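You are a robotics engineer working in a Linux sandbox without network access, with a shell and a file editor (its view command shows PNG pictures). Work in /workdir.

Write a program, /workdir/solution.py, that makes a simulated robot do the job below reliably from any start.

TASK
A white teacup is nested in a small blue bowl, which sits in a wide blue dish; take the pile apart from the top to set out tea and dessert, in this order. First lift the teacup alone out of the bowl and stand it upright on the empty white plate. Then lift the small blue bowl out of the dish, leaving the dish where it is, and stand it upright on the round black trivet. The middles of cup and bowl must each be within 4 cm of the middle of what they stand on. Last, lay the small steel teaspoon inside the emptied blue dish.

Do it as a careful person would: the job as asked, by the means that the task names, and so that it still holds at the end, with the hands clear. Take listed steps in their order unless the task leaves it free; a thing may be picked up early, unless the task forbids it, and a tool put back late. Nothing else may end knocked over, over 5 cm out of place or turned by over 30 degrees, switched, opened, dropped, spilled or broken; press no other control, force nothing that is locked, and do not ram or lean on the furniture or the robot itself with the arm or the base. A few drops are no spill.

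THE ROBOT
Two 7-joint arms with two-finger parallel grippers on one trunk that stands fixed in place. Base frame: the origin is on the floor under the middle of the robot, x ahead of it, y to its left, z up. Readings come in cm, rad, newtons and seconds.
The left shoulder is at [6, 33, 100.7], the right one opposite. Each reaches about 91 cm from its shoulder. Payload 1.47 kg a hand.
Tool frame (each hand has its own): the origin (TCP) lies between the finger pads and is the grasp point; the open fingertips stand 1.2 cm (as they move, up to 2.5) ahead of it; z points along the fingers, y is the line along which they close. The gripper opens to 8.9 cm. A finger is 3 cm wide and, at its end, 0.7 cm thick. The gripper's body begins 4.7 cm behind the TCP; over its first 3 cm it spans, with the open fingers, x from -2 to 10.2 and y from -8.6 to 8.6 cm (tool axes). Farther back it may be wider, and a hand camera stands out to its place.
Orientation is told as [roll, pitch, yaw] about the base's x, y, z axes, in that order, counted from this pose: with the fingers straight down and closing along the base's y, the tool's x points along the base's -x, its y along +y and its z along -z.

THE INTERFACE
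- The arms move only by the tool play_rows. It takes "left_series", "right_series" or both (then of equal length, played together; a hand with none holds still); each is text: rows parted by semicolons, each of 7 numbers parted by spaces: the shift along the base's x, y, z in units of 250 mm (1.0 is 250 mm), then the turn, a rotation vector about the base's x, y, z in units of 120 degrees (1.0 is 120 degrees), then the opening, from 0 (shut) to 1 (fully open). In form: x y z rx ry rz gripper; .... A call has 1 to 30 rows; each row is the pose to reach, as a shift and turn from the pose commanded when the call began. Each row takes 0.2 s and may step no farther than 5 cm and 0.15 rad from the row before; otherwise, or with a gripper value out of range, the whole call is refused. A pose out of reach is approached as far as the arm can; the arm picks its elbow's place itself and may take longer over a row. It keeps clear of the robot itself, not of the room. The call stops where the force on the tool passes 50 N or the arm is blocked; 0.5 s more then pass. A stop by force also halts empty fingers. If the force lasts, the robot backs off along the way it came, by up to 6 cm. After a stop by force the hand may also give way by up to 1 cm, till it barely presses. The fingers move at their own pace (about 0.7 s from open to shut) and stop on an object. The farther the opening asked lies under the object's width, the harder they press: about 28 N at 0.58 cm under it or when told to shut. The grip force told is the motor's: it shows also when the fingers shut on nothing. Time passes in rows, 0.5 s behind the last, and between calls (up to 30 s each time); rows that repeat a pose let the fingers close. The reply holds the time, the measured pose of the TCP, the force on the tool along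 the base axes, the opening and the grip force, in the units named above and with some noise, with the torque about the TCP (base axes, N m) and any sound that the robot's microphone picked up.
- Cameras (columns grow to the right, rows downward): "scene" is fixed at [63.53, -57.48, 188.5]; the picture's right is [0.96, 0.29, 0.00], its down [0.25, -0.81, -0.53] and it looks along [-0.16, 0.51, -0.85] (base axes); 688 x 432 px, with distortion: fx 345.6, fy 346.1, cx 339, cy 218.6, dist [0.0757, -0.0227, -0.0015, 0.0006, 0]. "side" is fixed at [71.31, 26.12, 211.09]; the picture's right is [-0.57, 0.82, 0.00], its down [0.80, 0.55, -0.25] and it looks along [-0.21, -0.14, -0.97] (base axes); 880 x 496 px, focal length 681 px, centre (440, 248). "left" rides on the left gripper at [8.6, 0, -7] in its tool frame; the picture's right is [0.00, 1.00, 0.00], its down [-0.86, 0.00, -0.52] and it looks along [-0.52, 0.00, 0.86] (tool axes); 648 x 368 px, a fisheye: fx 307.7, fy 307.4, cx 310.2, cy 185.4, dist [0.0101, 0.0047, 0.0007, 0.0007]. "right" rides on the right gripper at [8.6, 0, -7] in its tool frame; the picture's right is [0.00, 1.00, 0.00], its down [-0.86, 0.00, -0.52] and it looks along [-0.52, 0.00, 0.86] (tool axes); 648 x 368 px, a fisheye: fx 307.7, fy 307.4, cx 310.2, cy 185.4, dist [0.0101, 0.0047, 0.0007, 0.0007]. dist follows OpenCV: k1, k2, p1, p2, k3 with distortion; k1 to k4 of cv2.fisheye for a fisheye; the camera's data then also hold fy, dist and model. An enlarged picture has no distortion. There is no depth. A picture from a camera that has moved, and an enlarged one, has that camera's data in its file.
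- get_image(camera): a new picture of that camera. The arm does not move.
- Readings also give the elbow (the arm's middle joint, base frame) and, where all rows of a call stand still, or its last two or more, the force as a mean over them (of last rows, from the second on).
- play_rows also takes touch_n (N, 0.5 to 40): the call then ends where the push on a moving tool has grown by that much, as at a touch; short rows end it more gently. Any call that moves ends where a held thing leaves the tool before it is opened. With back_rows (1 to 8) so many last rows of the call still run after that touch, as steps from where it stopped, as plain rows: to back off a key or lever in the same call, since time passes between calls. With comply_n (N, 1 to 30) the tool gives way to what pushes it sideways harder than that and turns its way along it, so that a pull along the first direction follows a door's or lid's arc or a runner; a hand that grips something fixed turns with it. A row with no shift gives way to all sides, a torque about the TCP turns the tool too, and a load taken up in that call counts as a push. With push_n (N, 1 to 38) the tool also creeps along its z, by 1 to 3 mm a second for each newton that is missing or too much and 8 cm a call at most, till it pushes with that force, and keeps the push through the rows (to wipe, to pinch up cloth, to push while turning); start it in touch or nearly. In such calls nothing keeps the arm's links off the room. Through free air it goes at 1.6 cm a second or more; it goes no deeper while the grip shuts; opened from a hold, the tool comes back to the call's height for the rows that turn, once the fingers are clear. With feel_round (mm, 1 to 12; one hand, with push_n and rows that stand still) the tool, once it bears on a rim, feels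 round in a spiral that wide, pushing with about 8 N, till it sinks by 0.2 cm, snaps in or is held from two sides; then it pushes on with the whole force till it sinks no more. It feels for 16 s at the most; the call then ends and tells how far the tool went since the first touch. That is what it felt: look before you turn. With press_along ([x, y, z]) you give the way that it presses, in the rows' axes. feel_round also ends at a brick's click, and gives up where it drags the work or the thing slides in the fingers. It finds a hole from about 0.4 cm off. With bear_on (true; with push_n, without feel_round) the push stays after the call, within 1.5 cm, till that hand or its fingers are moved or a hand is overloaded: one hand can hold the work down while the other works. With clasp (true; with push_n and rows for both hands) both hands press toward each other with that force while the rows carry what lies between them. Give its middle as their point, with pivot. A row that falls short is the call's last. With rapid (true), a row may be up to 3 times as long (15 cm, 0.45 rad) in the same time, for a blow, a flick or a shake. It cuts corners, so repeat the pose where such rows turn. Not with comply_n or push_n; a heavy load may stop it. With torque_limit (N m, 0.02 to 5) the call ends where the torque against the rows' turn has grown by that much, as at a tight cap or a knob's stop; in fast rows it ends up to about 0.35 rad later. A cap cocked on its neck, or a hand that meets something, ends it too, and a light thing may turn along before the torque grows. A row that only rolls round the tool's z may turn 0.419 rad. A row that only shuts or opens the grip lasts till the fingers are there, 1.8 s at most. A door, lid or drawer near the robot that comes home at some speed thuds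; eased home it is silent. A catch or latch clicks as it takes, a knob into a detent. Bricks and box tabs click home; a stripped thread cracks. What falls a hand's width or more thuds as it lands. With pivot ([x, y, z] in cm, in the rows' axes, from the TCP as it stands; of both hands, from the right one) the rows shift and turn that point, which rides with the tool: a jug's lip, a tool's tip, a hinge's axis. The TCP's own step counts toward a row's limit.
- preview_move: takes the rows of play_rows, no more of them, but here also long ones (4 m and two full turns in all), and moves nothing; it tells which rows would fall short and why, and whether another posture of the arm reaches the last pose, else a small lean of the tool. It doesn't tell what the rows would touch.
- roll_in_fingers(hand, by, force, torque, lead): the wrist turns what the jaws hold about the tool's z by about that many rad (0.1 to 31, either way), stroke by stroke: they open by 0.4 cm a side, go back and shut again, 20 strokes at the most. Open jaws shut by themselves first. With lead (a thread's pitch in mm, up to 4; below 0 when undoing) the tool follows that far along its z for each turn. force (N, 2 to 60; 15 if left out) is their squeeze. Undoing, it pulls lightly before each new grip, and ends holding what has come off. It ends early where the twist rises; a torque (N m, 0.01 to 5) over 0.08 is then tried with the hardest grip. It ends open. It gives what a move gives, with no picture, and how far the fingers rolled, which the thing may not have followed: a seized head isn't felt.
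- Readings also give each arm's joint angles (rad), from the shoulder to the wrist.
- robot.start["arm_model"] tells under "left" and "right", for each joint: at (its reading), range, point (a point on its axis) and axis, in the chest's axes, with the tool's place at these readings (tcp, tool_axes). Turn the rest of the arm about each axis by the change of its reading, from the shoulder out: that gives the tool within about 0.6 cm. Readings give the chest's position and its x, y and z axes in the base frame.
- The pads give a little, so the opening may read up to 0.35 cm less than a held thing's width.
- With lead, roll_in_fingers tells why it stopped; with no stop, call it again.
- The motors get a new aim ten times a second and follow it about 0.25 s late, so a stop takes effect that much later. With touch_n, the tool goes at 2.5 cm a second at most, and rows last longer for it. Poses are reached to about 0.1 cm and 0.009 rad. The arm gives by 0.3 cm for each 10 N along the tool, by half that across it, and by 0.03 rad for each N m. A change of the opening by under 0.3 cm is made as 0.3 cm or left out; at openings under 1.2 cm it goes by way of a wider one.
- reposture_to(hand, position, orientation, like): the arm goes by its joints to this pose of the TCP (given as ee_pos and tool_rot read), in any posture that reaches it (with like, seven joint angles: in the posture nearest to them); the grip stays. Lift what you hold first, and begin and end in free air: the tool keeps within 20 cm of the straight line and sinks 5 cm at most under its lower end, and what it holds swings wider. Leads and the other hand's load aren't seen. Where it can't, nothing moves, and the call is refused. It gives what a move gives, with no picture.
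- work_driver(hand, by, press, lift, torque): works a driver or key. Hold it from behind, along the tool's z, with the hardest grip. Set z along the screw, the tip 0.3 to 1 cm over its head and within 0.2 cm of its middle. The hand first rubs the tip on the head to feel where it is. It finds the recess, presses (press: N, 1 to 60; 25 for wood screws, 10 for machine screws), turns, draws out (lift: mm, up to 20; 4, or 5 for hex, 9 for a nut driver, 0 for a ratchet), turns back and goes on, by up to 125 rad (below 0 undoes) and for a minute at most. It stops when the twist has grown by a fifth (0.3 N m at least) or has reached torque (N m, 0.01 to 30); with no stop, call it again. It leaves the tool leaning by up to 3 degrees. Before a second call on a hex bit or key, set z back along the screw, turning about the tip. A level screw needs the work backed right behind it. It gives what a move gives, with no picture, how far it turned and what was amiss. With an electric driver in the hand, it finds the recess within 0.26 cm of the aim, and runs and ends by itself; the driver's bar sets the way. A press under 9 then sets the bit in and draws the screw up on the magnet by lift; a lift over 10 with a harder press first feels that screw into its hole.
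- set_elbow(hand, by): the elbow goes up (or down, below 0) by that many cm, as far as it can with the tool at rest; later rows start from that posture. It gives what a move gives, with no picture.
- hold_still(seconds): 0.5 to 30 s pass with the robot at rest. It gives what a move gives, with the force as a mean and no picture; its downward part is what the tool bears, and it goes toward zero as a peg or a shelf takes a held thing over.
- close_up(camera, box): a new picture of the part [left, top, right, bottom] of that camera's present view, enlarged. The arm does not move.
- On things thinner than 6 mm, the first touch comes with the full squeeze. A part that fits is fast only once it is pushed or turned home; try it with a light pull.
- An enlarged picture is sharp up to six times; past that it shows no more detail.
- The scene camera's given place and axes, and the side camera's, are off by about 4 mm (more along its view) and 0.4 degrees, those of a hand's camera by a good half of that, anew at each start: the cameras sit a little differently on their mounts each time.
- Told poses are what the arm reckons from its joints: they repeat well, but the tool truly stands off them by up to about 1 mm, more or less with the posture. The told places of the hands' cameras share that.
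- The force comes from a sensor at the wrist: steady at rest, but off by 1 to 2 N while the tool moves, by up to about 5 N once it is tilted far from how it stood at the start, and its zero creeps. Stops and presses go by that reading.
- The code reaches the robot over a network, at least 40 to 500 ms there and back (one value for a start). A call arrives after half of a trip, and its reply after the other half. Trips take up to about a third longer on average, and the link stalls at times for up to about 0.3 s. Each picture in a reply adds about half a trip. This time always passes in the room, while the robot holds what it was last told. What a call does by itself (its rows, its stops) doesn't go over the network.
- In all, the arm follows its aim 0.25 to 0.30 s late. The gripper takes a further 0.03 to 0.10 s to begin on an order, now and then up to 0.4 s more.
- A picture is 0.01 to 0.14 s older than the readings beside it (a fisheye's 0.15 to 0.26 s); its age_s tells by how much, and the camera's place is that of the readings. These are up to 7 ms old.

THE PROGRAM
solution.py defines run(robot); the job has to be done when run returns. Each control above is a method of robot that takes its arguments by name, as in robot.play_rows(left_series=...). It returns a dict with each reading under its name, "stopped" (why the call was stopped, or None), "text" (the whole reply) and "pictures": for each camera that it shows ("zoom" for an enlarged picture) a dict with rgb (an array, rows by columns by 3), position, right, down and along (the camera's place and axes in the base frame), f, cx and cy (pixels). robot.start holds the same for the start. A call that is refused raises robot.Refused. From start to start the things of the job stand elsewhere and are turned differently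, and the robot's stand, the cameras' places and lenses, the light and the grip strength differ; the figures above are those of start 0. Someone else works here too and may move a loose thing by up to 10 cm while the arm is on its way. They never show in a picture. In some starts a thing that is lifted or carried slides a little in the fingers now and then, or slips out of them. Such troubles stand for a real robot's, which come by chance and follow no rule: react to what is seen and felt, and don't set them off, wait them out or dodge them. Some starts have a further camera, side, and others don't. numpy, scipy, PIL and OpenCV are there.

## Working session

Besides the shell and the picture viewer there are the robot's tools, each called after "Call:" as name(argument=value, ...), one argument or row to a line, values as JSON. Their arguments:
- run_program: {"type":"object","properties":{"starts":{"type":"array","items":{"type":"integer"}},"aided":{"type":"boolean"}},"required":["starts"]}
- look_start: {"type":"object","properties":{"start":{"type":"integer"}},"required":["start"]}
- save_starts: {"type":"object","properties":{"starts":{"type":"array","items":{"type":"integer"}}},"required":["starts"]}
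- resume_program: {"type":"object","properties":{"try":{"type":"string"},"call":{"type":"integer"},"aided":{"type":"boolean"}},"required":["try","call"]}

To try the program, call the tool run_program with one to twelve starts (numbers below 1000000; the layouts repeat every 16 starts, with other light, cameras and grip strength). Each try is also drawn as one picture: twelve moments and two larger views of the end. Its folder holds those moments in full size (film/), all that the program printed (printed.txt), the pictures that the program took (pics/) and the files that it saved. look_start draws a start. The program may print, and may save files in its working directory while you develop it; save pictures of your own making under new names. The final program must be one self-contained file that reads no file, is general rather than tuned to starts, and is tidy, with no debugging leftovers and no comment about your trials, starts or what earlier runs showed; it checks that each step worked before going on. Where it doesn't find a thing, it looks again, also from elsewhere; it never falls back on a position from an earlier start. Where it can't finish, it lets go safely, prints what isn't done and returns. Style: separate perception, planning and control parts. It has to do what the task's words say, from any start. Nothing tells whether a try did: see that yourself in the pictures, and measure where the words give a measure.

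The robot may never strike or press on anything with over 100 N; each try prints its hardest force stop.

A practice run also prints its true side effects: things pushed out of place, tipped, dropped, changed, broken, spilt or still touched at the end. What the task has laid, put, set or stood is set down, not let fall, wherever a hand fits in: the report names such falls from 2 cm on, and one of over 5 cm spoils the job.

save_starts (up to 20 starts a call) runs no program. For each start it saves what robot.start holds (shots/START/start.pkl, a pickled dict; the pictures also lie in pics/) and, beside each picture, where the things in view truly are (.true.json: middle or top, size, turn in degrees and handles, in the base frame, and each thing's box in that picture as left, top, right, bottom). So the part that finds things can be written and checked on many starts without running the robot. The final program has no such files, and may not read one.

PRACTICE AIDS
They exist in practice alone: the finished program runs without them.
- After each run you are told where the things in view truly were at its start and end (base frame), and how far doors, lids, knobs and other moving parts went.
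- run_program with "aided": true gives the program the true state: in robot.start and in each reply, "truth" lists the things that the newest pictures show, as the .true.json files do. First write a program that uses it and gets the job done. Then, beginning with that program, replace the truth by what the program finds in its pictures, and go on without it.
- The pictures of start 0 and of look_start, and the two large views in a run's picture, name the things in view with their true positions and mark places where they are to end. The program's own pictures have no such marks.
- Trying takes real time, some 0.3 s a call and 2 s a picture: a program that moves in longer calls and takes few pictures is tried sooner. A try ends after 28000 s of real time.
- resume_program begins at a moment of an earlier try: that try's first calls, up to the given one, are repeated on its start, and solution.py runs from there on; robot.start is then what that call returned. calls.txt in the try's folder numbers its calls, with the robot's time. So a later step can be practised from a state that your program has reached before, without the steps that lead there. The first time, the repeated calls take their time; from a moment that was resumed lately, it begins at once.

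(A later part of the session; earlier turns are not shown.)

```bash
cd /workdir && ls && ls dev runs | head -100 && cat build.sh && wc -l dev/p*.py
```

```text
build.sh
dev
mont.py
pics
runs
shots
solution.py
start0
tl.py
dev:
aided1.py
good_v1.py
h_cfg.py
h_drop.py
h_spoon.py
harness.py
lib0.py
meas.py
meas2.py
meas3.py
ol.py
p0_head.py
p1_perception.py
p1b_spoon.py
p2_planning.py
p3_control.py
p4_job.py
slide.py
summ.py
t1.py
t10.py
t11.py
t12.py
t2.py
t3.py
t4.py
t5.py
t6.py
t7.py
t8.py
t9.py

runs:
002_start0
003_start6
004_start0
004_start1
004_start10
004_start11
004_start14
004_start2
004_start3
004_start4
004_start5
004_start7
004_start8
004_start9
008_start0
009_start0
010_start1
010_start11
011_start16
011_start17
011_start18
011_start19
011_start20
011_start21
011_start22
011_start23
011_start24
011_start25
011_start26
011_start27
012_start28
012_start29
012_start30
012_start31
012_start32
012_start33
012_start34
012_start35
012_start36
012_start37
012_start38
012_start39
013_start40
013_start41
013_start42
013_start43
013_start44
013_start45
013_start46
013_start47
#!/bin/bash
cd /workdir/dev; cat p0_head.py p1_perception.py p1b_spoon.py p2_planning.py p3_control.py p4_job.py "$@" > ../solution.py; cd ..; python3 -c "import solution"
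   91 dev/p0_head.py
  274 dev/p1_perception.py
  121 dev/p1b_spoon.py
  274 dev/p2_planning.py
  135 dev/p3_control.py
  313 dev/p4_job.py
 1208 total
```

```bash
cd /workdir && cat dev/p0_head.py dev/p1_perception.py
```

```text
"""Take a pile of crockery apart to set out tea and dessert.

The teacup goes from the small bowl onto the plate, the small bowl from the
dish onto the trivet, and the teaspoon into the emptied dish.

Lengths are in cm and angles in rad, in the robot's base frame unless said otherwise.
"""
from dataclasses import dataclass, field, replace
from itertools import chain

import cv2
import numpy as np
from scipy.optimize import least_squares, minimize
from scipy.spatial.transform import Rotation

UP = np.array([0.0, 0.0, 1.0])


# =============================================================================
# The things and the gripper
# =============================================================================

@dataclass(frozen=True)
class Kind:
    """A thing of the job, told by its outline. The round ones have a rim for that."""
    name: str
    radius: float           # of the outline
    height: float           # of the outline over the foot
    cue: str = ""           # the picture quantity in which the rim shows
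    profile: str = ""       # across the rim: "fall" (outward), "step" (either way) or "ridge"
    section: tuple = ()     # of the upper side: (distance from the middle, height over the foot)

    @property
    def seat(self):
        """The height over the foot at which another thing stands in or on it."""
        return self.section[0][1]


CUP = Kind("teacup", 4.22, 6.25, "light", "ridge", ((0, 6.3), (7.0, 6.3)))
BOWL = Kind("small bowl", 5.82, 5.3, "red", "fall", ((0, 0.9), (2.5, 1.0), (4.6, 2.8), (5.5, 5.3), (5.9, 5.3)))
DISH = Kind("dish", 11.45, 4.5, "blue", "fall", ((0, 0.6), (4.6, 0.6), (7.8, 3.8), (11.5, 4.5)))
PLATE = Kind("plate", 9.97, 2.0, "light", "step", ((0, 0.6), (6.0, 0.6), (10.0, 2.0)))
TRIVET = Kind("trivet", 9.0, 1.5, "dark", "fall", ((0, 1.8), (9.0, 1.8)))
SPOON = Kind("teaspoon", 7.1, 0.7)
SPOON_NECK = 2.3            # from the spoon's middle to where its head begins
SPOON_HEAD_HALF_WIDTH = 1.54

TOOL_DOWN = np.diag([-1.0, 1.0, -1.0])      # the tool's axes at zero roll, pitch and yaw
FINGERTIP = 2.5                             # ahead of the TCP, with the fingers nearly shut
FULL_OPENING = 8.9
HAND_CAMERA = np.array([8.6, 0.0, -7.0])    # in the tool frame
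HANDS = ("left", "right")


def unit(vector):
    return vector / np.linalg.norm(vector, axis=-1, keepdims=True)


def heading(angle):
    """The level unit vector at this angle from the base's x."""
    return np.array([np.cos(angle), np.sin(angle), 0.0])


def bearing(vector):
    return float(np.arctan2(vector[1], vector[0]))


def wrap(angle):
    return (angle + np.pi) % (2 * np.pi) - np.pi


def apart(a, b):
    """The level distance between two points."""
    return float(np.hypot(a[0] - b[0], a[1] - b[1]))


def at_height(point, z):
    return np.array([point[0], point[1], z])


def tipping(normal):
    """The shortest rotation that takes the vertical to this normal."""
    axis = np.cross(UP, normal)
    sine = np.linalg.norm(axis)
    return Rotation.from_rotvec(axis * np.arctan2(sine, normal[2]) / max(sine, 1e-9))


def turning(angle):
    return Rotation.from_rotvec(angle * UP)


RIM_SPOKES = 120        # lines across a rim along which its edge is sought


# =============================================================================
# Perception
# =============================================================================

@dataclass(frozen=True)
class Rim:
    """A round thing as seen: the middle and the normal of its rim."""
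    kind: Kind
    centre: np.ndarray
    normal: np.ndarray = field(default_factory=UP.copy)
    score: float = 0.0

    @property
    def tilt(self):
        return float(np.arccos(np.clip(self.normal[2], -1, 1)))

    @property
    def foot(self):
        return self.centre - self.kind.height * self.normal

    def spokes(self, count):
        """Unit vectors from the middle toward the rim, evenly spread."""
        angles = np.linspace(0, 2 * np.pi, count, endpoint=False)
        return tipping(self.normal).apply(np.stack([np.cos(angles), np.sin(angles), 0 * angles], 1))


@dataclass(frozen=True)
class Spoon:
    """The teaspoon as seen: its middle, and the bearing and slope from its handle to its head."""
    centre: np.ndarray
    angle: float
    slope: float = 0.0
    score: float = 0.0

    @property
    def normal(self):
        return np.cos(self.slope) * UP - np.sin(self.slope) * heading(self.angle)

    @property
    def foot(self):
        return self.centre - SPOON.height * self.normal

    def points(self, places):
        """The points at these places of its outline's plane, given as along + i across."""
        along = np.cos(self.slope) * heading(self.angle) + np.sin(self.slope) * UP
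        return self.centre + places.real[..., None] * along + places.imag[..., None] * heading(self.angle + np.pi / 2)


class View:
    """One picture with its camera. `hidden` lists convex bodies that stand in its way."""

    def __init__(self, picture, hidden=()):
        self.picture = picture
        self.position = np.asarray(picture["position"], float)
        self.axes = np.array([picture["right"], picture["down"], picture["along"]], float)
        rgb = np.asarray(picture["rgb"], np.float32)
        red, blue, light = (np.log(image + 12) for image in (rgb[..., 0], rgb[..., 2], rgb.mean(2)))
        self.images = {"light": light, "dark": -light, "red": red, "blue": blue - red,
                       "clear": self._clear_part(rgb, hidden)}

    def _clear_part(self, rgb, hidden):
        clear = np.ones(rgb.shape[:2], np.uint8)
        for corners in hidden:
            pixels = np.clip(self.project(corners), -3000, 3000).astype(np.int32)
            cv2.fillConvexPoly(clear, cv2.convexHull(pixels), 0)
        return cv2.erode(clear, np.ones((7, 7), np.uint8), borderValue=0).astype(np.float32)

    def project(self, points):
        picture = self.picture
        x, y, z = np.moveaxis((points - self.position) @ self.axes.T, -1, 0)
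        off_axis = np.hypot(x, y) + 1e-9
        angle = np.arctan2(off_axis, z)
        if picture.get("model") == "fisheye":
            bent = angle * np.polyval([*picture["dist"][::-1], 1], angle ** 2)
            u, v = x * bent / off_axis, y * bent / off_axis
        else:
            spread = np.tan(np.minimum(angle, 1.5))
            u, v = x * spread / off_axis, y * spread / off_axis
            if picture.get("dist") is not None:
                k1, k2, p1, p2, k3 = picture["dist"]
                r2 = np.minimum(spread ** 2, 2.5)
                gain = np.polyval([k3, k2, k1, 1], r2)
                u, v = (u * gain + 2 * p1 * u * v + p2 * (r2 + 2 * u * u),
                        v * gain + 2 * p2 * u * v + p1 * (r2 + 2 * v * v))
        return np.stack([picture["cx"] + picture["f"] * u,
                         picture["cy"] + picture.get("fy", picture["f"]) * v], -1)

    def sample(self, points, cue):
        """A cue's values at a two-dimensional array of points, and which of them are in view."""
        pixels = np.clip(self.project(points), -9, 9999).astype(np.float32)
        values = cv2.remap(self.images[cue], pixels, None, cv2.INTER_LINEAR, borderMode=cv2.BORDER_REPLICATE)
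        return values, cv2.remap(self.images["clear"], pixels, None, cv2.INTER_NEAREST) > 0

    def pixel_size(self, point):
        return np.linalg.norm(point - self.position) / self.picture["f"]


def plane_grid(centre, half_sizes, cell, normal=UP):
    """Points on a plane; on a level one the rows run along x and the columns along y."""
    first, second = tipping(normal).as_matrix().T[:2]
    along, across = (cell * np.arange(-(half // cell), half // cell + 1) for half in half_sizes)
    return centre + along[:, None, None] * first + across[None, :, None] * second


def edge_field(view, grid, cue, faint):
    """Edges on a plane: their strength (0 to 1; a half at a slope of `faint`), direction, and what is in view."""
    values, seen = view.sample(grid, cue)
    slope_x, slope_y = np.gradient(cv2.GaussianBlur(values, (0, 0), 0.8))
    power = slope_x ** 2 + slope_y ** 2
    return seen * power / (power + faint ** 2), np.arctan2(slope_y, slope_x), seen


def outline_kernel(points, weights):
    """Spread weights at points (in cells from the middle) over a correlation kernel."""
    half = int(np.abs(points).max()) + 2
    kernel = np.zeros((2 * half + 1, 2 * half + 1), np.float32)
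    low = np.floor(points).astype(int)
    for corner in ((0, 0), (0, 1), (1, 0), (1, 1)):
        share = np.prod(1 - np.abs(low + corner - points), axis=1)
        np.add.at(kernel, tuple((low + corner + half).T), share * weights / len(points))
    return kernel


def correlate(image, points, weights):
    return cv2.filter2D(image.astype(np.float32), -1, outline_kernel(points, weights),
                        borderType=cv2.BORDER_CONSTANT)


def edge_waves(strength, direction, orders):
    return {(wave, order): (strength * wave(order * direction)).astype(np.float32)
            for order in orders for wave in (np.cos, np.sin)}


def outline_match(waves, points, directions):
    """For each cell, how well the edges agree with an outline laid there (1 at best)."""
    return 2 * sum(correlate(image, points, wave(order * directions))
                   for (wave, order), image in waves.items()) / len(waves)


def peaks(scores, count, spacing):
    """The indices of the highest cells that are this many cells apart."""
    scores = scores.copy()
    for _ in range(count):
        row, column = np.unravel_index(np.argmax(scores), scores.shape)
        yield row, column
        cv2.circle(scores, (int(column), int(row)), int(spacing), -1.0, -1)


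def rim_candidates(view, kind, centre, half_sizes, normal=UP, count=2):
    """The best places for a rim on the plane through `centre`, at most `half_sizes` from it."""
    cell = kind.radius / 26
    margin = kind.radius + 3 * cell
    grid = plane_grid(centre, np.add(half_sizes, margin), cell, normal)
    strength, direction, seen = edge_field(view, grid, kind.cue, 0.04 if kind.profile == "fall" else 0.008)
    angles = np.linspace(0, 2 * np.pi, 180, endpoint=False)
    circle = kind.radius / cell * np.stack([np.cos(angles), np.sin(angles)], 1)
    waves = edge_waves(strength, direction, (1, 2, 4) if kind.profile == "fall" else (2, 4))
    scores = outline_match(waves, circle, angles + np.pi) / np.maximum(correlate(seen, circle, 1.0), 0.7)
    inner = (slice(int(margin / cell), -int(margin / cell)),) * 2
    scores, grid = scores[inner], grid[inner]
    return [Rim(kind, grid[index], normal, float(scores[index])) for index in peaks(scores, count, 5)]


def rim_edges(view, rim, width):
    """Look across the rim, `width` to either side. Gives the points where it shows, and the share that is in view."""
    kind, spokes = rim.kind, rim.spokes(RIM_SPOKES)
    blur = max(0.06, 0.7 * view.pixel_size(rim.centre))
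    flank = max(0.3, 2 * blur) if kind.profile == "ridge" else 1.5 * blur
    step = blur / 3
    shift, reach = round(flank / step), int(max(width, 2 * blur) / step)
    radii = kind.radius + step * np.arange(-reach - shift, reach + shift + 1)
    values, seen = view.sample(rim.centre + radii[None, :, None] * spokes[:, None], kind.cue)
    values = cv2.GaussianBlur(values, (0, 0), sigmaX=2, sigmaY=0.6)
    inside, on, outside = values[:, :-2 * shift], values[:, shift:-shift], values[:, 2 * shift:]
    if kind.profile == "ridge":
        response, least = on - (inside + outside) / 2 - 0.4 * np.abs(inside - outside), 0.012
    elif kind.profile == "step":
        response, least = np.maximum(inside - outside, 0.6 * (outside - inside)), 0.012
    else:
        response, least = inside - outside, 0.1
    best, seen = response.argmax(1), seen.all(1)
    shows = seen & (response.max(1) > least) & (best > 0) & (best < 2 * reach)
    return (rim.centre + radii[best + shift, None] * spokes)[shows], seen.mean()


def rim_misses(view, rim, points):
    """How far outside the rim the lines of sight through these points cross its plane."""
    rays = points - view.position
    crossings = view.position + rays * ((rim.centre - view.position) @ rim.normal / (rays @ rim.normal))[:, None]
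    return np.linalg.norm(crossings - rim.centre, axis=1) - rim.kind.radius


def fit_rim(view, rim, freedom):
    """Fit a rim to its edges: x and y (freedom 2), also z (3), also its tilt (5).

    The result's score is the share of the rim in view on which an edge lies.
    """
    def moved(start, change):
        change = np.pad(change, (0, 5 - freedom))
        normal = unit(tipping(start.normal).apply([change[3], change[4], start.kind.radius]))
        return replace(start, centre=start.centre + change[:3], normal=normal)

    def misses(change, start, edges):
        return np.concatenate([rim_misses(view, moved(start, change), edges) / tolerance, 0.1 * change])

    tolerance = max(0.022 * rim.kind.radius, 0.8 * view.pixel_size(rim.centre))
    for width in (0.7, 0.5, 0.35):
        edges, _ = rim_edges(view, rim, width)
        if len(edges) < 25:
            return replace(rim, score=0.0)
        rim = moved(rim, least_squares(misses, np.zeros(freedom), args=(rim, edges), loss="cauchy", max_nfev=20).x)
    edges, in_view = rim_edges(view, rim, 4 * tolerance)
    hits = np.sum(np.abs(rim_misses(view, rim, edges)) < tolerance) / RIM_SPOKES
    return replace(rim, score=hits / max(in_view, 0.6))


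def ring_median(view, rim, cue, low, high):
    """A cue's median over a band round the rim's middle, between two multiples of its radius."""
    radii = rim.kind.radius * np.linspace(low, high, 8)
    values, seen = view.sample(rim.centre + radii[None, :, None] * rim.spokes(60)[:, None], cue)
    return float(np.median(values[seen])) if seen.any() else np.nan


def has_right_colour(view, rim):
    blue, light = (ring_median(view, rim, cue, 0.82, 0.95) - ring_median(view, rim, cue, 1.1, 1.3)
                   for cue in ("blue", "light"))
    if rim.kind is DISH:
        return blue > 0.3
    if rim.kind is PLATE:
        return blue < 0.2 and light > -0.2
    if rim.kind is TRIVET:
        return blue < 0.25 and light < -0.25
    return ring_median(view, rim, "blue", 0.2, 0.9) < 0.3


def find_rim(views, kind, centre, half_sizes, foot_heights, freedom):
    """The best standing rim of this kind round `centre` in any of the views, or None."""
    found = []
    for view in views:
        for z in foot_heights:
            for candidate in rim_candidates(view, kind, at_height(centre, z + kind.height), half_sizes, count=4):
                if candidate.score > 0.3 and has_right_colour(view, candidate):
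                    rim = fit_rim(view, candidate, freedom)
                    if rim.score > 0.45 and abs(rim.foot[2] - z) < 0.05 * np.linalg.norm(rim.centre - view.position):
                        found.append(rim)
    return max(found, key=lambda rim: rim.score, default=None)


def held_bodies(kind, foot):
    """The convex bodies by which a held thing blocks the hand camera's view."""
    if kind is SPOON:
        return []
    spokes = Rim(kind, foot).spokes(16)
    return [np.vstack([foot + share * kind.radius * spokes + level * kind.height * UP
                       for share, level in ((0.55, 0.0), (0.92, 0.4), (1.05, 1.0))])]


def find_handle(view, cup):
    """The bearing of the cup's handle: a light bar that stands out from under the rim."""
    count = 120
    spokes = cup.spokes(count)
    sideways = np.cross(cup.normal, spokes)
    radii, depths = np.linspace(5.0, 6.4, 8), np.linspace(0.7, 1.3, 8)
    middle = cup.centre + radii[None, :, None] * spokes[:, None] - depths[None, :, None] * cup.normal
    (left, seen_left), (on, _), (right, seen_right) = (view.sample(middle + side * sideways[:, None], "red")
                                                       for side in (-0.85, 0.0, 0.85))
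    contrast = np.tanh(8 * np.minimum(on - left, on - right)) * (seen_left & seen_right)
    contrast = contrast.mean(1)
    return 2 * np.pi / count * int(np.argmax(np.roll(contrast, 1) + contrast + np.roll(contrast, -1)))
```

```bash
cd /workdir && cat dev/p1b_spoon.py dev/p2_planning.py
```

```text
def spoon_outline(grown=0.0):
    """The handle's and the head's outline: points (along + i across, from the middle) and edge directions."""
    along = np.linspace(-SPOON.radius + 0.3, SPOON_NECK - 0.2 - grown, 60)
    half_width = np.interp(along, [-SPOON.radius, -4.0, SPOON_NECK], [0.44, 0.42, 0.18]) + grown
    handle = np.concatenate([along + 1j * half_width, along - 1j * half_width])
    turn = np.linspace(-2.7, 2.7, 80)
    long, short = (SPOON.radius - SPOON_NECK) / 2 + grown, SPOON_HEAD_HALF_WIDTH + grown
    head = (SPOON.radius + SPOON_NECK) / 2 + long * np.cos(turn) + 1j * short * np.sin(turn)
    return (handle, np.pi / 2), (head, np.arctan2(long * np.sin(turn), short * np.cos(turn)))


def spoon_overrun():
    """Where the edges of the handle and of the head would go on if they belonged to a longer thing."""
    past = SPOON.radius + np.linspace(0.8, 3.0, 15)
    return np.concatenate([-past + 0.4j, -past - 0.4j]), np.concatenate([past - 0.8 + 1.2j, past - 0.8 - 1.2j])


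SPOON_PARTS = list(zip(spoon_outline(), spoon_overrun(), spoon_outline(1.2)))


def spoon_score(match, clutter):
    """Handle and head both have to show, to end where a spoon's do, and to have few edges round them."""
    handle, head = (match(*outline) - 0.6 * np.maximum(match(overrun, np.pi / 2), 0) - 0.6 * clutter(around[0])
                    for outline, overrun, around in SPOON_PARTS)
    return np.maximum(handle, 0) ** 0.4 * np.maximum(head, 0) ** 0.6


def spoon_candidates(view, centre, half_sizes, count):
    """The best places for the spoon on the level plane through `centre`."""
    cell = 0.22
    grid = plane_grid(centre, np.add(half_sizes, SPOON.radius), cell)
    strength, direction, _ = edge_field(view, grid, "red", 0.035)
    waves, strong = edge_waves(strength, direction, (2,)), strength ** 3

    def scores_at(angle):
        def cells(points):
            return Spoon(np.zeros(3), angle).points(points)[:, :2] / cell

        return spoon_score(lambda points, directions: outline_match(waves, cells(points), directions + angle),
                           lambda points: correlate(strong, cells(points), 1.0))

    angles = np.linspace(0, 2 * np.pi, 72, endpoint=False)
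    scores = np.array([scores_at(angle) for angle in angles])
    best, turned = scores.max(0), scores.argmax(0)
    return [Spoon(grid[index], angles[turned[index]], score=float(best[index]))
            for index in peaks(best, count, 3 / cell)]


def fit_spoon(view, spoon):
    """Shift and turn the spoon, at its height and slope, till its outline lies best on the edges."""
    cell, half = max(0.16, 0.7 * view.pixel_size(spoon.centre)), SPOON.radius + 7
    grid = plane_grid(spoon.centre, (half, half), cell)
    strength, direction, _ = edge_field(view, grid, "red", 0.03)
    layers = np.dstack([*edge_waves(strength, direction, (2,)).values(), strength ** 3]).astype(np.float32)
    camera = view.position - spoon.centre

    def moved(change):
        trial = Spoon(spoon.centre + at_height(change, 0.0), spoon.angle + change[2] / SPOON.radius, spoon.slope)

        def read(points):
            rays = trial.points(points) - view.position
            cells = (camera - rays * camera[2] / rays[:, 2:])[None, :, 1::-1] / cell + len(grid) // 2
            return cv2.remap(layers, cells.astype(np.float32), None, cv2.INTER_LINEAR)[0].T

        def match(points, directions):
            cosine, sine, _ = read(points)
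            doubled = 2 * (directions + trial.angle)
            return np.mean(cosine * np.cos(doubled) + sine * np.sin(doubled))

        return replace(trial, score=float(spoon_score(match, lambda points: read(points)[2].mean())))

    return moved(minimize(lambda change: -moved(change).score, np.zeros(3), method="Nelder-Mead",
                          options={"initial_simplex": 0.25 * np.eye(4, 3, -1), "xatol": 0.02, "fatol": 1e-3}).x)


def spoon_looks(view, spoon):
    """From 0 to 1: how well the neck is a thin bar on even ground, and the head grey and mottled like steel."""
    def rings(low, high, cue):
        return view.sample(spoon.points(np.array([spoon_outline(grown)[1][0]
                                                  for grown in np.linspace(low, high, 7)])), cue)[0]

    neck = view.sample(spoon.points(np.linspace(-3, 1.5, 24)[:, None] + 1j * np.linspace(-0.9, 0.9, 19)), "red")[0]
    flanks, middle = np.stack([neck[:, :3].mean(1), neck[:, -3:].mean(1)]), neck[:, 4:-4]
    bar = np.maximum(flanks.min(0) - middle.min(1), middle.max(1) - flanks.max(0)) - 0.5 * np.ptp(flanks, axis=0)
    head = rings(-1.2, -0.3, "red")
    mottle = np.sort([quarter.std() for quarter in np.split(head, 4, 1)])[:2].mean()
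    shade = np.median(head) - np.percentile(rings(1.0, 3.0, "red"), 80)
    tint = np.median(rings(-1.2, -0.3, "blue"))
    return float(np.interp(np.percentile(bar, 65), (0.0, 0.18), (0.75, 1.0)) * np.interp(mottle, (0.04, 0.125), (0, 1))
                 * np.interp(shade, (-1.3, -0.85), (0, 1)) * np.interp(tint, (-0.6, -0.35), (0, 1)))


def find_spoon(view, centre, half_sizes, counter, least_score):
    """The spoon round `centre`, on the counter or on what stands there, or None."""
    for level in (0.0, 4.0):
        found = []
        for spoon in spoon_candidates(view, at_height(centre, counter.height + level + SPOON.height), half_sizes, 6):
            for _ in range(3):
                spoon = fit_spoon(view, counter.resting(spoon, view.position))
            found.append(replace(spoon, score=spoon.score * spoon_looks(view, spoon)))
        best = max(found, key=lambda spoon: spoon.score)
        if best.score > least_score:
            return best
    return None


def spoon_over_dish(view, dish):
    """The middle of a spoon-long thing that shows against the blue of the dish, or None."""
    cell = 0.15
    grid = plane_grid(dish.centre, (DISH.radius, DISH.radius), cell)
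    blue, seen = view.sample(grid, "blue")
    limit = 0.4 * ring_median(view, dish, "blue", 0.2, 0.9) + 0.6 * ring_median(view, dish, "blue", 1.1, 1.3)
    grey = seen & (blue < limit) & (np.linalg.norm(grid - dish.centre, axis=-1) < DISH.radius - 0.7)
    count, labels = cv2.connectedComponents(cv2.dilate(grey.astype(np.uint8), np.ones((7, 7), np.uint8)))
    if count < 2:
        return None
    points = grid[grey & (labels == np.bincount(labels[grey]).argmax())]
    middle, radius = cv2.minEnclosingCircle(points[:, :2].astype(np.float32))
    return at_height(middle, dish.centre[2]) if 0.65 < radius / SPOON.radius < 1.3 else None


# =============================================================================
# Planning
# =============================================================================

CARRY_CLEARANCE = 2.5       # under a carried thing, which may sag in the fingers
TRAVEL_HEIGHT = 15.0        # of an empty hand over the counter


@dataclass(frozen=True)
class Pose:
    """A pose of the tool: the TCP, the direction from the fingers to the wrist, and the turn about that."""
    position: np.ndarray
    back: np.ndarray
    yaw: float

    @staticmethod
    def of(position, rotation):
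        back = rotation.apply(UP)
        return Pose(np.asarray(position, float), back, float((tipping(back).inv() * rotation).as_rotvec()[2]))

    @staticmethod
    def leaning(toward, lean, camera_bearing):
        """At the origin, the fingers pointing down and by `lean` toward a bearing."""
        return Pose(np.zeros(3), np.cos(lean) * UP - np.sin(lean) * heading(toward), wrap(camera_bearing + np.pi))

    @property
    def rotation(self):
        return tipping(self.back) * turning(self.yaw)

    def points(self, in_tool_frame):
        return self.position + np.asarray(in_tool_frame, float) @ (self.rotation.as_matrix() @ TOOL_DOWN).T

    def shifted(self, shift):
        return replace(self, position=self.position + shift)

    def backed_off(self, distance):
        return self.shifted(distance * self.back)

    def raised_to(self, z):
        return self.shifted(max(z - self.position[2], 0.0) * UP)


def box_corners(xs, ys, zs):
    return np.array(np.meshgrid(xs, ys, zs)).reshape(3, -1).T


def fingertip_points(opening):
    inner, outer = opening / 2, opening / 2 + 0.7
    return box_corners((-1.5, 0, 1.5), (-outer, -inner, inner, outer), (FINGERTIP,))


GRIPPER_BODY = np.vstack([box_corners((-1.6, 1.6), (-3.5, 0, 3.5), (-1.0,)),
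                          box_corners((-2, 2), (-7, -3.5, 0, 3.5, 7), (-4.7,)),
                          box_corners((6, 10.2), (-2.5, 2.5), (-5.0,)),
                          box_corners((-6, 4), (-5, 0, 5), (-11.0, -20.0))])


class Counter:
    """What is known of the counter: its height, and the round things on it."""

    def __init__(self, height):
        self.height = height
        self.rims = {}

    def note(self, rim):
        self.rims[rim.kind] = rim

    def goal_on(self, stand):
        """Where a thing's foot is to end. The spoon spans the dish's well, about half way up."""
        return at_height(self.rims[stand].centre, self.height + (DISH.height / 2 if stand is DISH else stand.seat))

    def top(self, points, margin=0.0, without=None):
        """The height of whatever stands at these points, or within `margin` of them."""
        top = np.full(np.shape(points)[:-1], self.height)
        for kind, rim in self.rims.items():
            if kind is not without:
                radii, heights = np.transpose(kind.section)
                distance = np.linalg.norm((points - (rim.centre + rim.foot) / 2)[..., :2], axis=-1)
                base = rim.centre[2] - kind.height + kind.radius * np.sin(rim.tilt)
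                over = base + np.interp(distance + margin, radii, heights)
                top = np.where(distance < radii[-1] + margin, np.maximum(top, over), top)
        return top

    def resting(self, spoon, camera):
        """The spoon, moved along the camera's line of sight and sloped so that it rests on what is under it."""
        along = np.linspace(-6.5, 6.5, 26)
        heights = self.top(spoon.points(along))
        slopes = (heights[None, 13:] - heights[:13, None]) / (along[None, 13:] - along[:13, None])
        middles = heights[:13, None] - slopes * along[:13, None]
        sight = spoon.centre - camera
        return Spoon(camera + sight * (middles.max() + SPOON.height - camera[2]) / sight[2], spoon.angle,
                     np.arcsin(np.clip(slopes.flat[middles.argmax()], -0.6, 0.6)))

    def clearance(self, points, margin=0.0, without=None):
        return float(np.min(points[:, 2] - self.top(points, margin, without)))

    def overhang(self, points):
        """How far points stand out past the plate, where the counter may end at a wall."""
        if PLATE not in self.rims:
            return 0.0
        plate = self.rims[PLATE].centre
        return float(np.max(np.sign(plate[1]) * (points[:, 1] - plate[1]))) - PLATE.radius


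class Reach:
    """Which poses suit one arm, from its model."""

    def __init__(self, model, chest):
        joints = np.array(model["point"], float)
        fingers = np.array(model["tool_axes"][2], float)
        wrist_to_tcp = np.array(model["tcp"]) - joints[5]
        self.shoulder = np.asarray(chest, float) + joints[1]
        self.span = np.linalg.norm(joints[3] - joints[1]) + np.linalg.norm(joints[5] - joints[3])
        self.hand_length = wrist_to_tcp @ fingers
        self.wrist_offset = np.linalg.norm(wrist_to_tcp - self.hand_length * fingers)
        self.roll_sense = -np.sign(np.dot(model["axis"][6], fingers))

    def outward(self, point):
        return bearing(point - self.shoulder)

    def spare(self, pose):
        """By how much the arm could stretch farther."""
        flange = pose.position + self.hand_length * pose.back - self.shoulder
        along = flange @ pose.back
        return self.span - np.hypot(along, np.linalg.norm(flange - along * pose.back) - self.wrist_offset)

    def strain(self, pose):
        """Zero for an easy pose. It grows as the arm stretches and as the last joint nears its end."""
        spare, roll = self.spare(pose), abs(wrap(pose.yaw + np.pi - self.outward(pose.position)))
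        if spare < 0.8 or roll > 2.7:
            return np.inf
        return 0.3 * max(4.0 - spare, 0.0) + 2.0 * max(roll - 2.0, 0.0)

    def unwound(self, start, last_joint, poses):
        """The poses, each with its yaw counted the way round that keeps the last joint in its range."""
        result = []
        for pose in poses:
            swing = wrap(self.outward(pose.position) - self.outward(start.position))
            neutral = start.yaw + swing - self.roll_sense * last_joint
            result.append(replace(pose, yaw=neutral + wrap(pose.yaw - neutral)))
        return result

    def rest(self, counter):
        side = np.sign(self.shoulder[1])
        return Pose(at_height(self.shoulder + [28.0, 0.0, 0.0], counter.height + 28.0), UP, side * np.pi / 2)


@dataclass(frozen=True)
class Pinch:
    """How a wall is pinched: one finger inside, one outside, leaning as the wall does."""
    radius: float
    depth: float
    lean: float
    opening: float


PINCHES = {CUP: Pinch(4.0, 2.8, np.radians(10), 2.5), BOWL: Pinch(5.7, 2.7, np.radians(19), 2.6)}
SPOON_OPENING = 2.6
HANDLE_BERTH = np.radians(43)       # kept between the cup's handle and the pinch


@dataclass(frozen=True)
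class Grip:
    """A way to hold a thing: the tool's pose from the thing's foot while it stands level."""
    local: Pose
    opening: float
    depth: float        # how far the fingers go in past the thing's top
    cost: float = 0.0

    def pose(self, foot, turn=0.0, normal=UP):
        rotation = tipping(normal) * turning(turn)
        return Pose.of(foot + rotation.apply(self.local.position), rotation * self.local.rotation)

    def foot(self, pose):
        """Where the thing's foot is while the tool holds it at this pose."""
        return pose.position - (pose.rotation * self.local.rotation.inv()).apply(self.local.position)


@dataclass(frozen=True)
class Plan:
    hand: str
    grip: Grip
    turn: float         # about the vertical, between taking the thing and setting it down
    cost: float


def rim_grips(kind, handle=None):
    """Pinches all round a rim, except at the handle, with the camera to either side."""
    pinch = PINCHES[kind]
    if handle is None:
        places = np.linspace(0, 2 * np.pi, 24, endpoint=False)
    else:
        places = handle + np.linspace(HANDLE_BERTH, 2 * np.pi - HANDLE_BERTH, 19)
    for place in places:
        for side in (-1, 1):
            pose = Pose.leaning(place + np.pi, pinch.lean, place + side * np.pi / 2)
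            pose = pose.shifted(pinch.radius * heading(place) + kind.height * UP)
            yield Grip(pose.backed_off(FINGERTIP - pinch.depth), pinch.opening, pinch.depth)


def spoon_grips(spoon):
    """Grips across the spoon's middle. A hand that leans along the spoon reaches farther."""
    for toward in (spoon.angle, spoon.angle + np.pi):
        for lean in np.radians((0, 10, 18, 26, 34, 42)):
            pose = Pose.leaning(toward, lean, toward)
            lowest = pose.points([-1.3, 0, FINGERTIP])[2]
            middle = pose.points([-1.5 * np.sin(lean), 0, FINGERTIP - SPOON.height])
            yield Grip(pose.shifted(-at_height(middle, lowest - 0.2)), SPOON_OPENING, 1.5, cost=1.5 * lean)


def pose_cost(reach, counter, pose, opening, without=None):
    """What speaks against a pose: strain, and the gripper's nearness to other things."""
    strain = reach.strain(pose.raised_to(counter.height + 13.0))
    if np.isinf(strain):
        return strain
    body = pose.points(GRIPPER_BODY)
    return (strain
            + 1.0 * max(0.1 - counter.clearance(pose.points(fingertip_points(opening)), 0.3, without), 0.0)
            + 3.0 * max(0.8 - counter.clearance(body, 1.0, without), 0.0)
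            + 2.0 * max(counter.overhang(body) + 1.0, 0.0))


def plan_transfer(reaches, counter, kind, thing, grips, goal):
    """Ways to take a thing and stand its foot at `goal`, the best first."""
    plans = []
    for grip in grips:
        taking = grip.pose(thing.foot, normal=thing.normal)
        for hand, reach in reaches.items():
            cost = grip.cost + pose_cost(reach, counter, taking, grip.opening, kind) + 3.0 * (1 - taking.back[2])
            if np.isfinite(cost):
                rest, turn = best_turn(reach, counter, grip, kind, goal)
                plans.append(Plan(hand, grip, turn, cost + rest))
    return sorted((plan for plan in plans if np.isfinite(plan.cost)), key=lambda plan: plan.cost)


def best_turn(reach, counter, grip, kind, goal, present=0.0):
    """The cost and the turn of the best way to hold a thing at `goal`."""
    return min((pose_cost(reach, counter, grip.pose(goal, present + change), grip.opening, kind) + 0.2 * abs(change),
                present + change) for change in np.radians(np.arange(-160, 161, 20)))


def carry_path(counter, grip, kind, start, goal, turns):
    """Poses that carry a thing, level and low, from over `start` to over `goal`."""
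    count = int(apart(start, goal) / 2) + 2
    feet = np.linspace(start, goal, count)
    needed = np.maximum(counter.top(feet, kind.radius + 1.5, kind), counter.height + 2.0) + CARRY_CLEARANCE
    along = np.linspace(0, apart(start, goal), count)
    feet[:, 2] = np.max(needed[None, :] - 0.7 * np.abs(along[:, None] - along[None, :]), axis=1)
    return [grip.pose(foot, turn) for foot, turn in zip(feet, np.linspace(*turns, count))]


def travel_path(counter, start, goal):
    """Poses that take an empty hand to `goal`, over everything on the counter."""
    if apart(start.position, goal.position) < 2.5 and abs(wrap(goal.yaw - start.yaw)) < 0.3:
        return [goal]
    height = counter.height + TRAVEL_HEIGHT
    return [start.raised_to(height), goal.raised_to(height), goal]


def viewpoints(reach, counter, point, distance, yaw):
    """Poses from which the hand's camera sees a point past the fingers, the best first; `yaw` is preferred."""
    sight = np.array([-np.sin(0.33), 0.0, np.cos(0.33)])
    outward, options = reach.outward(point), []
    for lean in np.radians((0, 12, 24, 36)):
        for side in np.radians(np.arange(-120, 121, 20)):
            pose = Pose.leaning(outward, lean, outward + side)
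            pose = pose.shifted(point - pose.points(HAND_CAMERA + distance * sight))
            pose = pose.raised_to(counter.height + TRAVEL_HEIGHT)
            cost = pose_cost(reach, counter, pose, FULL_OPENING) + lean + 0.3 * abs(wrap(pose.yaw - yaw))
            if np.isfinite(cost):
                options.append((cost, pose))
    return [pose for _, pose in sorted(options, key=lambda option: option[0])]
```

```bash
cd /workdir && cat dev/p3_control.py
```

```text
# =============================================================================
# Control
# =============================================================================

WIDEST_HOLD = 1.6       # of the fingers on one wall or on the spoon's handle


class Setback(Exception):
    """A move or a look did not come off."""


class Arm:
    """Moves one arm through poses and tells what it feels."""

    MAX_ROWS = 30
    TURN_PER_ROW = 0.135

    def __init__(self, robot, hand):
        self.robot, self.hand, self.reading = robot, hand, robot.start
        self.reach = Reach(robot.start["arm_model"][hand], robot.start["chest position"])
        self.opening = min(self.width, FULL_OPENING)

    @property
    def pose(self):
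        return Pose.of(self.reading[f"{self.hand}_ee_pos"],
                       Rotation.from_euler("xyz", self.reading[f"{self.hand}_tool_rot"]))

    @property
    def width(self):
        return self.reading[f"{self.hand}_grip_width"]

    @property
    def holding(self):
        return self.opening == 0.0 and self.width > 0.12

    def _steps(self, poses, shift_per_row, turn_per_row):
        """The way through the poses in rows, with a soft start and a soft end."""
        start = self.pose
        way = [start] + self.reach.unwound(start, self.reading[f"{self.hand}_joint angles"][6], poses)
        values = np.array([[*pose.position, *pose.back, pose.yaw] for pose in way])
        changes = np.diff(values, axis=0)
        lengths = np.maximum(np.linalg.norm(changes[:, :3], axis=1) / shift_per_row,
                             (1.3 * np.linalg.norm(changes[:, 3:6], axis=1) + np.abs(changes[:, 6])) / turn_per_row)
        marks = np.concatenate([[0.0], np.cumsum(lengths + 1e-6)])
        done = np.cumsum([0.4] + [1.0] * int(np.ceil(max(marks[-1] - 0.8, 0.0))) + [0.4])
        rows = np.transpose([np.interp(done / done[-1] * marks[-1], marks, column) for column in values.T])
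        return [Pose(row[:3], unit(row[3:6]), row[6]) for row in rows]

    def _series(self, steps):
        start = self.pose
        rows = [[*(step.position - start.position) / 25.0,
                 *(step.rotation * start.rotation.inv()).as_rotvec() / np.radians(120),
                 self.opening / FULL_OPENING] for step in steps]
        return {f"{self.hand}_series": "; ".join(" ".join(f"{value:.5f}" for value in row) for row in rows)}

    def _play(self, steps, **options):
        """Play rows, in as many calls as it takes. Tells whether the robot stopped them."""
        while steps:
            yaw, count = steps[0].yaw, 1
            while count < min(len(steps), self.MAX_ROWS) and abs(steps[count].yaw - yaw) < 2.6:
                count += 1
            self.reading = self.robot.play_rows(**self._series(steps[:count]), **options)
            if self.reading["stopped"]:
                return True
            aim, reached = steps[count - 1], self.pose
            if (np.linalg.norm(aim.position - reached.position) > 0.8
                    or (aim.rotation * reached.rotation.inv()).magnitude() > 0.06):
                raise Setback(f"the {self.hand} arm fell short of a pose")
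            steps = steps[count - 1:] if count < len(steps) else []
        return False

    def can_follow(self, poses):
        steps = self._steps(poses, 12.0, 0.8)
        steps = steps[::-1][::len(steps) // self.MAX_ROWS + 1][::-1]
        try:
            return "fall short" not in self.robot.preview_move(**self._series(steps))["text"]
        except self.robot.Refused:
            return False

    def move(self, poses, pace=4.0, opening=None):
        """Go through free air, `pace` cm a row, and come to rest."""
        held = self.holding
        self.opening = self.opening if opening is None else opening
        steps = self._steps(poses, pace, self.TURN_PER_ROW)
        stopped = self._play(steps + steps[-1:])
        if held and not self.holding:
            raise Setback("it slipped out of the fingers")
        if stopped:
            raise Setback(self.reading["stopped"])

    def withdraw(self, poses):
        """Go through the poses, or else from the first to the last by whatever posture reaches it."""
        if self.can_follow(poses):
            self.move(poses)
            return
        self.move(poses[:1])
        self.reading = self.robot.reposture_to(hand=self.hand, position=poses[-1].position.tolist(),
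                                               orientation=poses[-1].rotation.as_euler("xyz").tolist())

    def feel_toward(self, pose, force):
        """Go slowly toward a pose, and tell whether a touch ended that. A touch counts once it repeats."""
        held, touched_at = self.holding, None
        for _ in range(6):
            stopped = self._play(self._steps([pose], 0.4, 0.05), touch_n=force)
            if not stopped or (held and not self.holding):
                return False
            if touched_at is not None and np.linalg.norm(self.pose.position - touched_at) < 0.25:
                break
            touched_at, force = self.pose.position, force + 0.5
        return True

    def set_fingers(self, opening):
        self.opening = opening
        self.reading = self.robot.play_rows(**self._series([self.pose] * 3))

    def view(self, also_hidden=()):
        """A new picture from this hand's camera, with the fingers left out."""
        half = self.width / 2
        tip = FINGERTIP - 1.2 * (self.width / FULL_OPENING) ** 3
        fingers = [self.pose.points(box_corners((-1.6, 1.6), (side * (half - 0.1), side * (half + thick)), span))
                   for side in (-1, 1) for thick, span in ((1.1, (tip - 5, tip + 0.2)), (3.0, (tip - 6.5, tip - 3.6)))]
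        return View(self.robot.get_image(camera=self.hand)["pictures"][self.hand], [*fingers, *also_hidden])


class RoomCameras:
    """The cameras that are fixed in the room."""

    def __init__(self, robot):
        self.robot = robot
        self.names = [name for name in robot.start["pictures"] if name not in HANDS] or ["scene"]

    def views(self):
        return [View(self.robot.get_image(camera=name)["pictures"][name]) for name in self.names]
```

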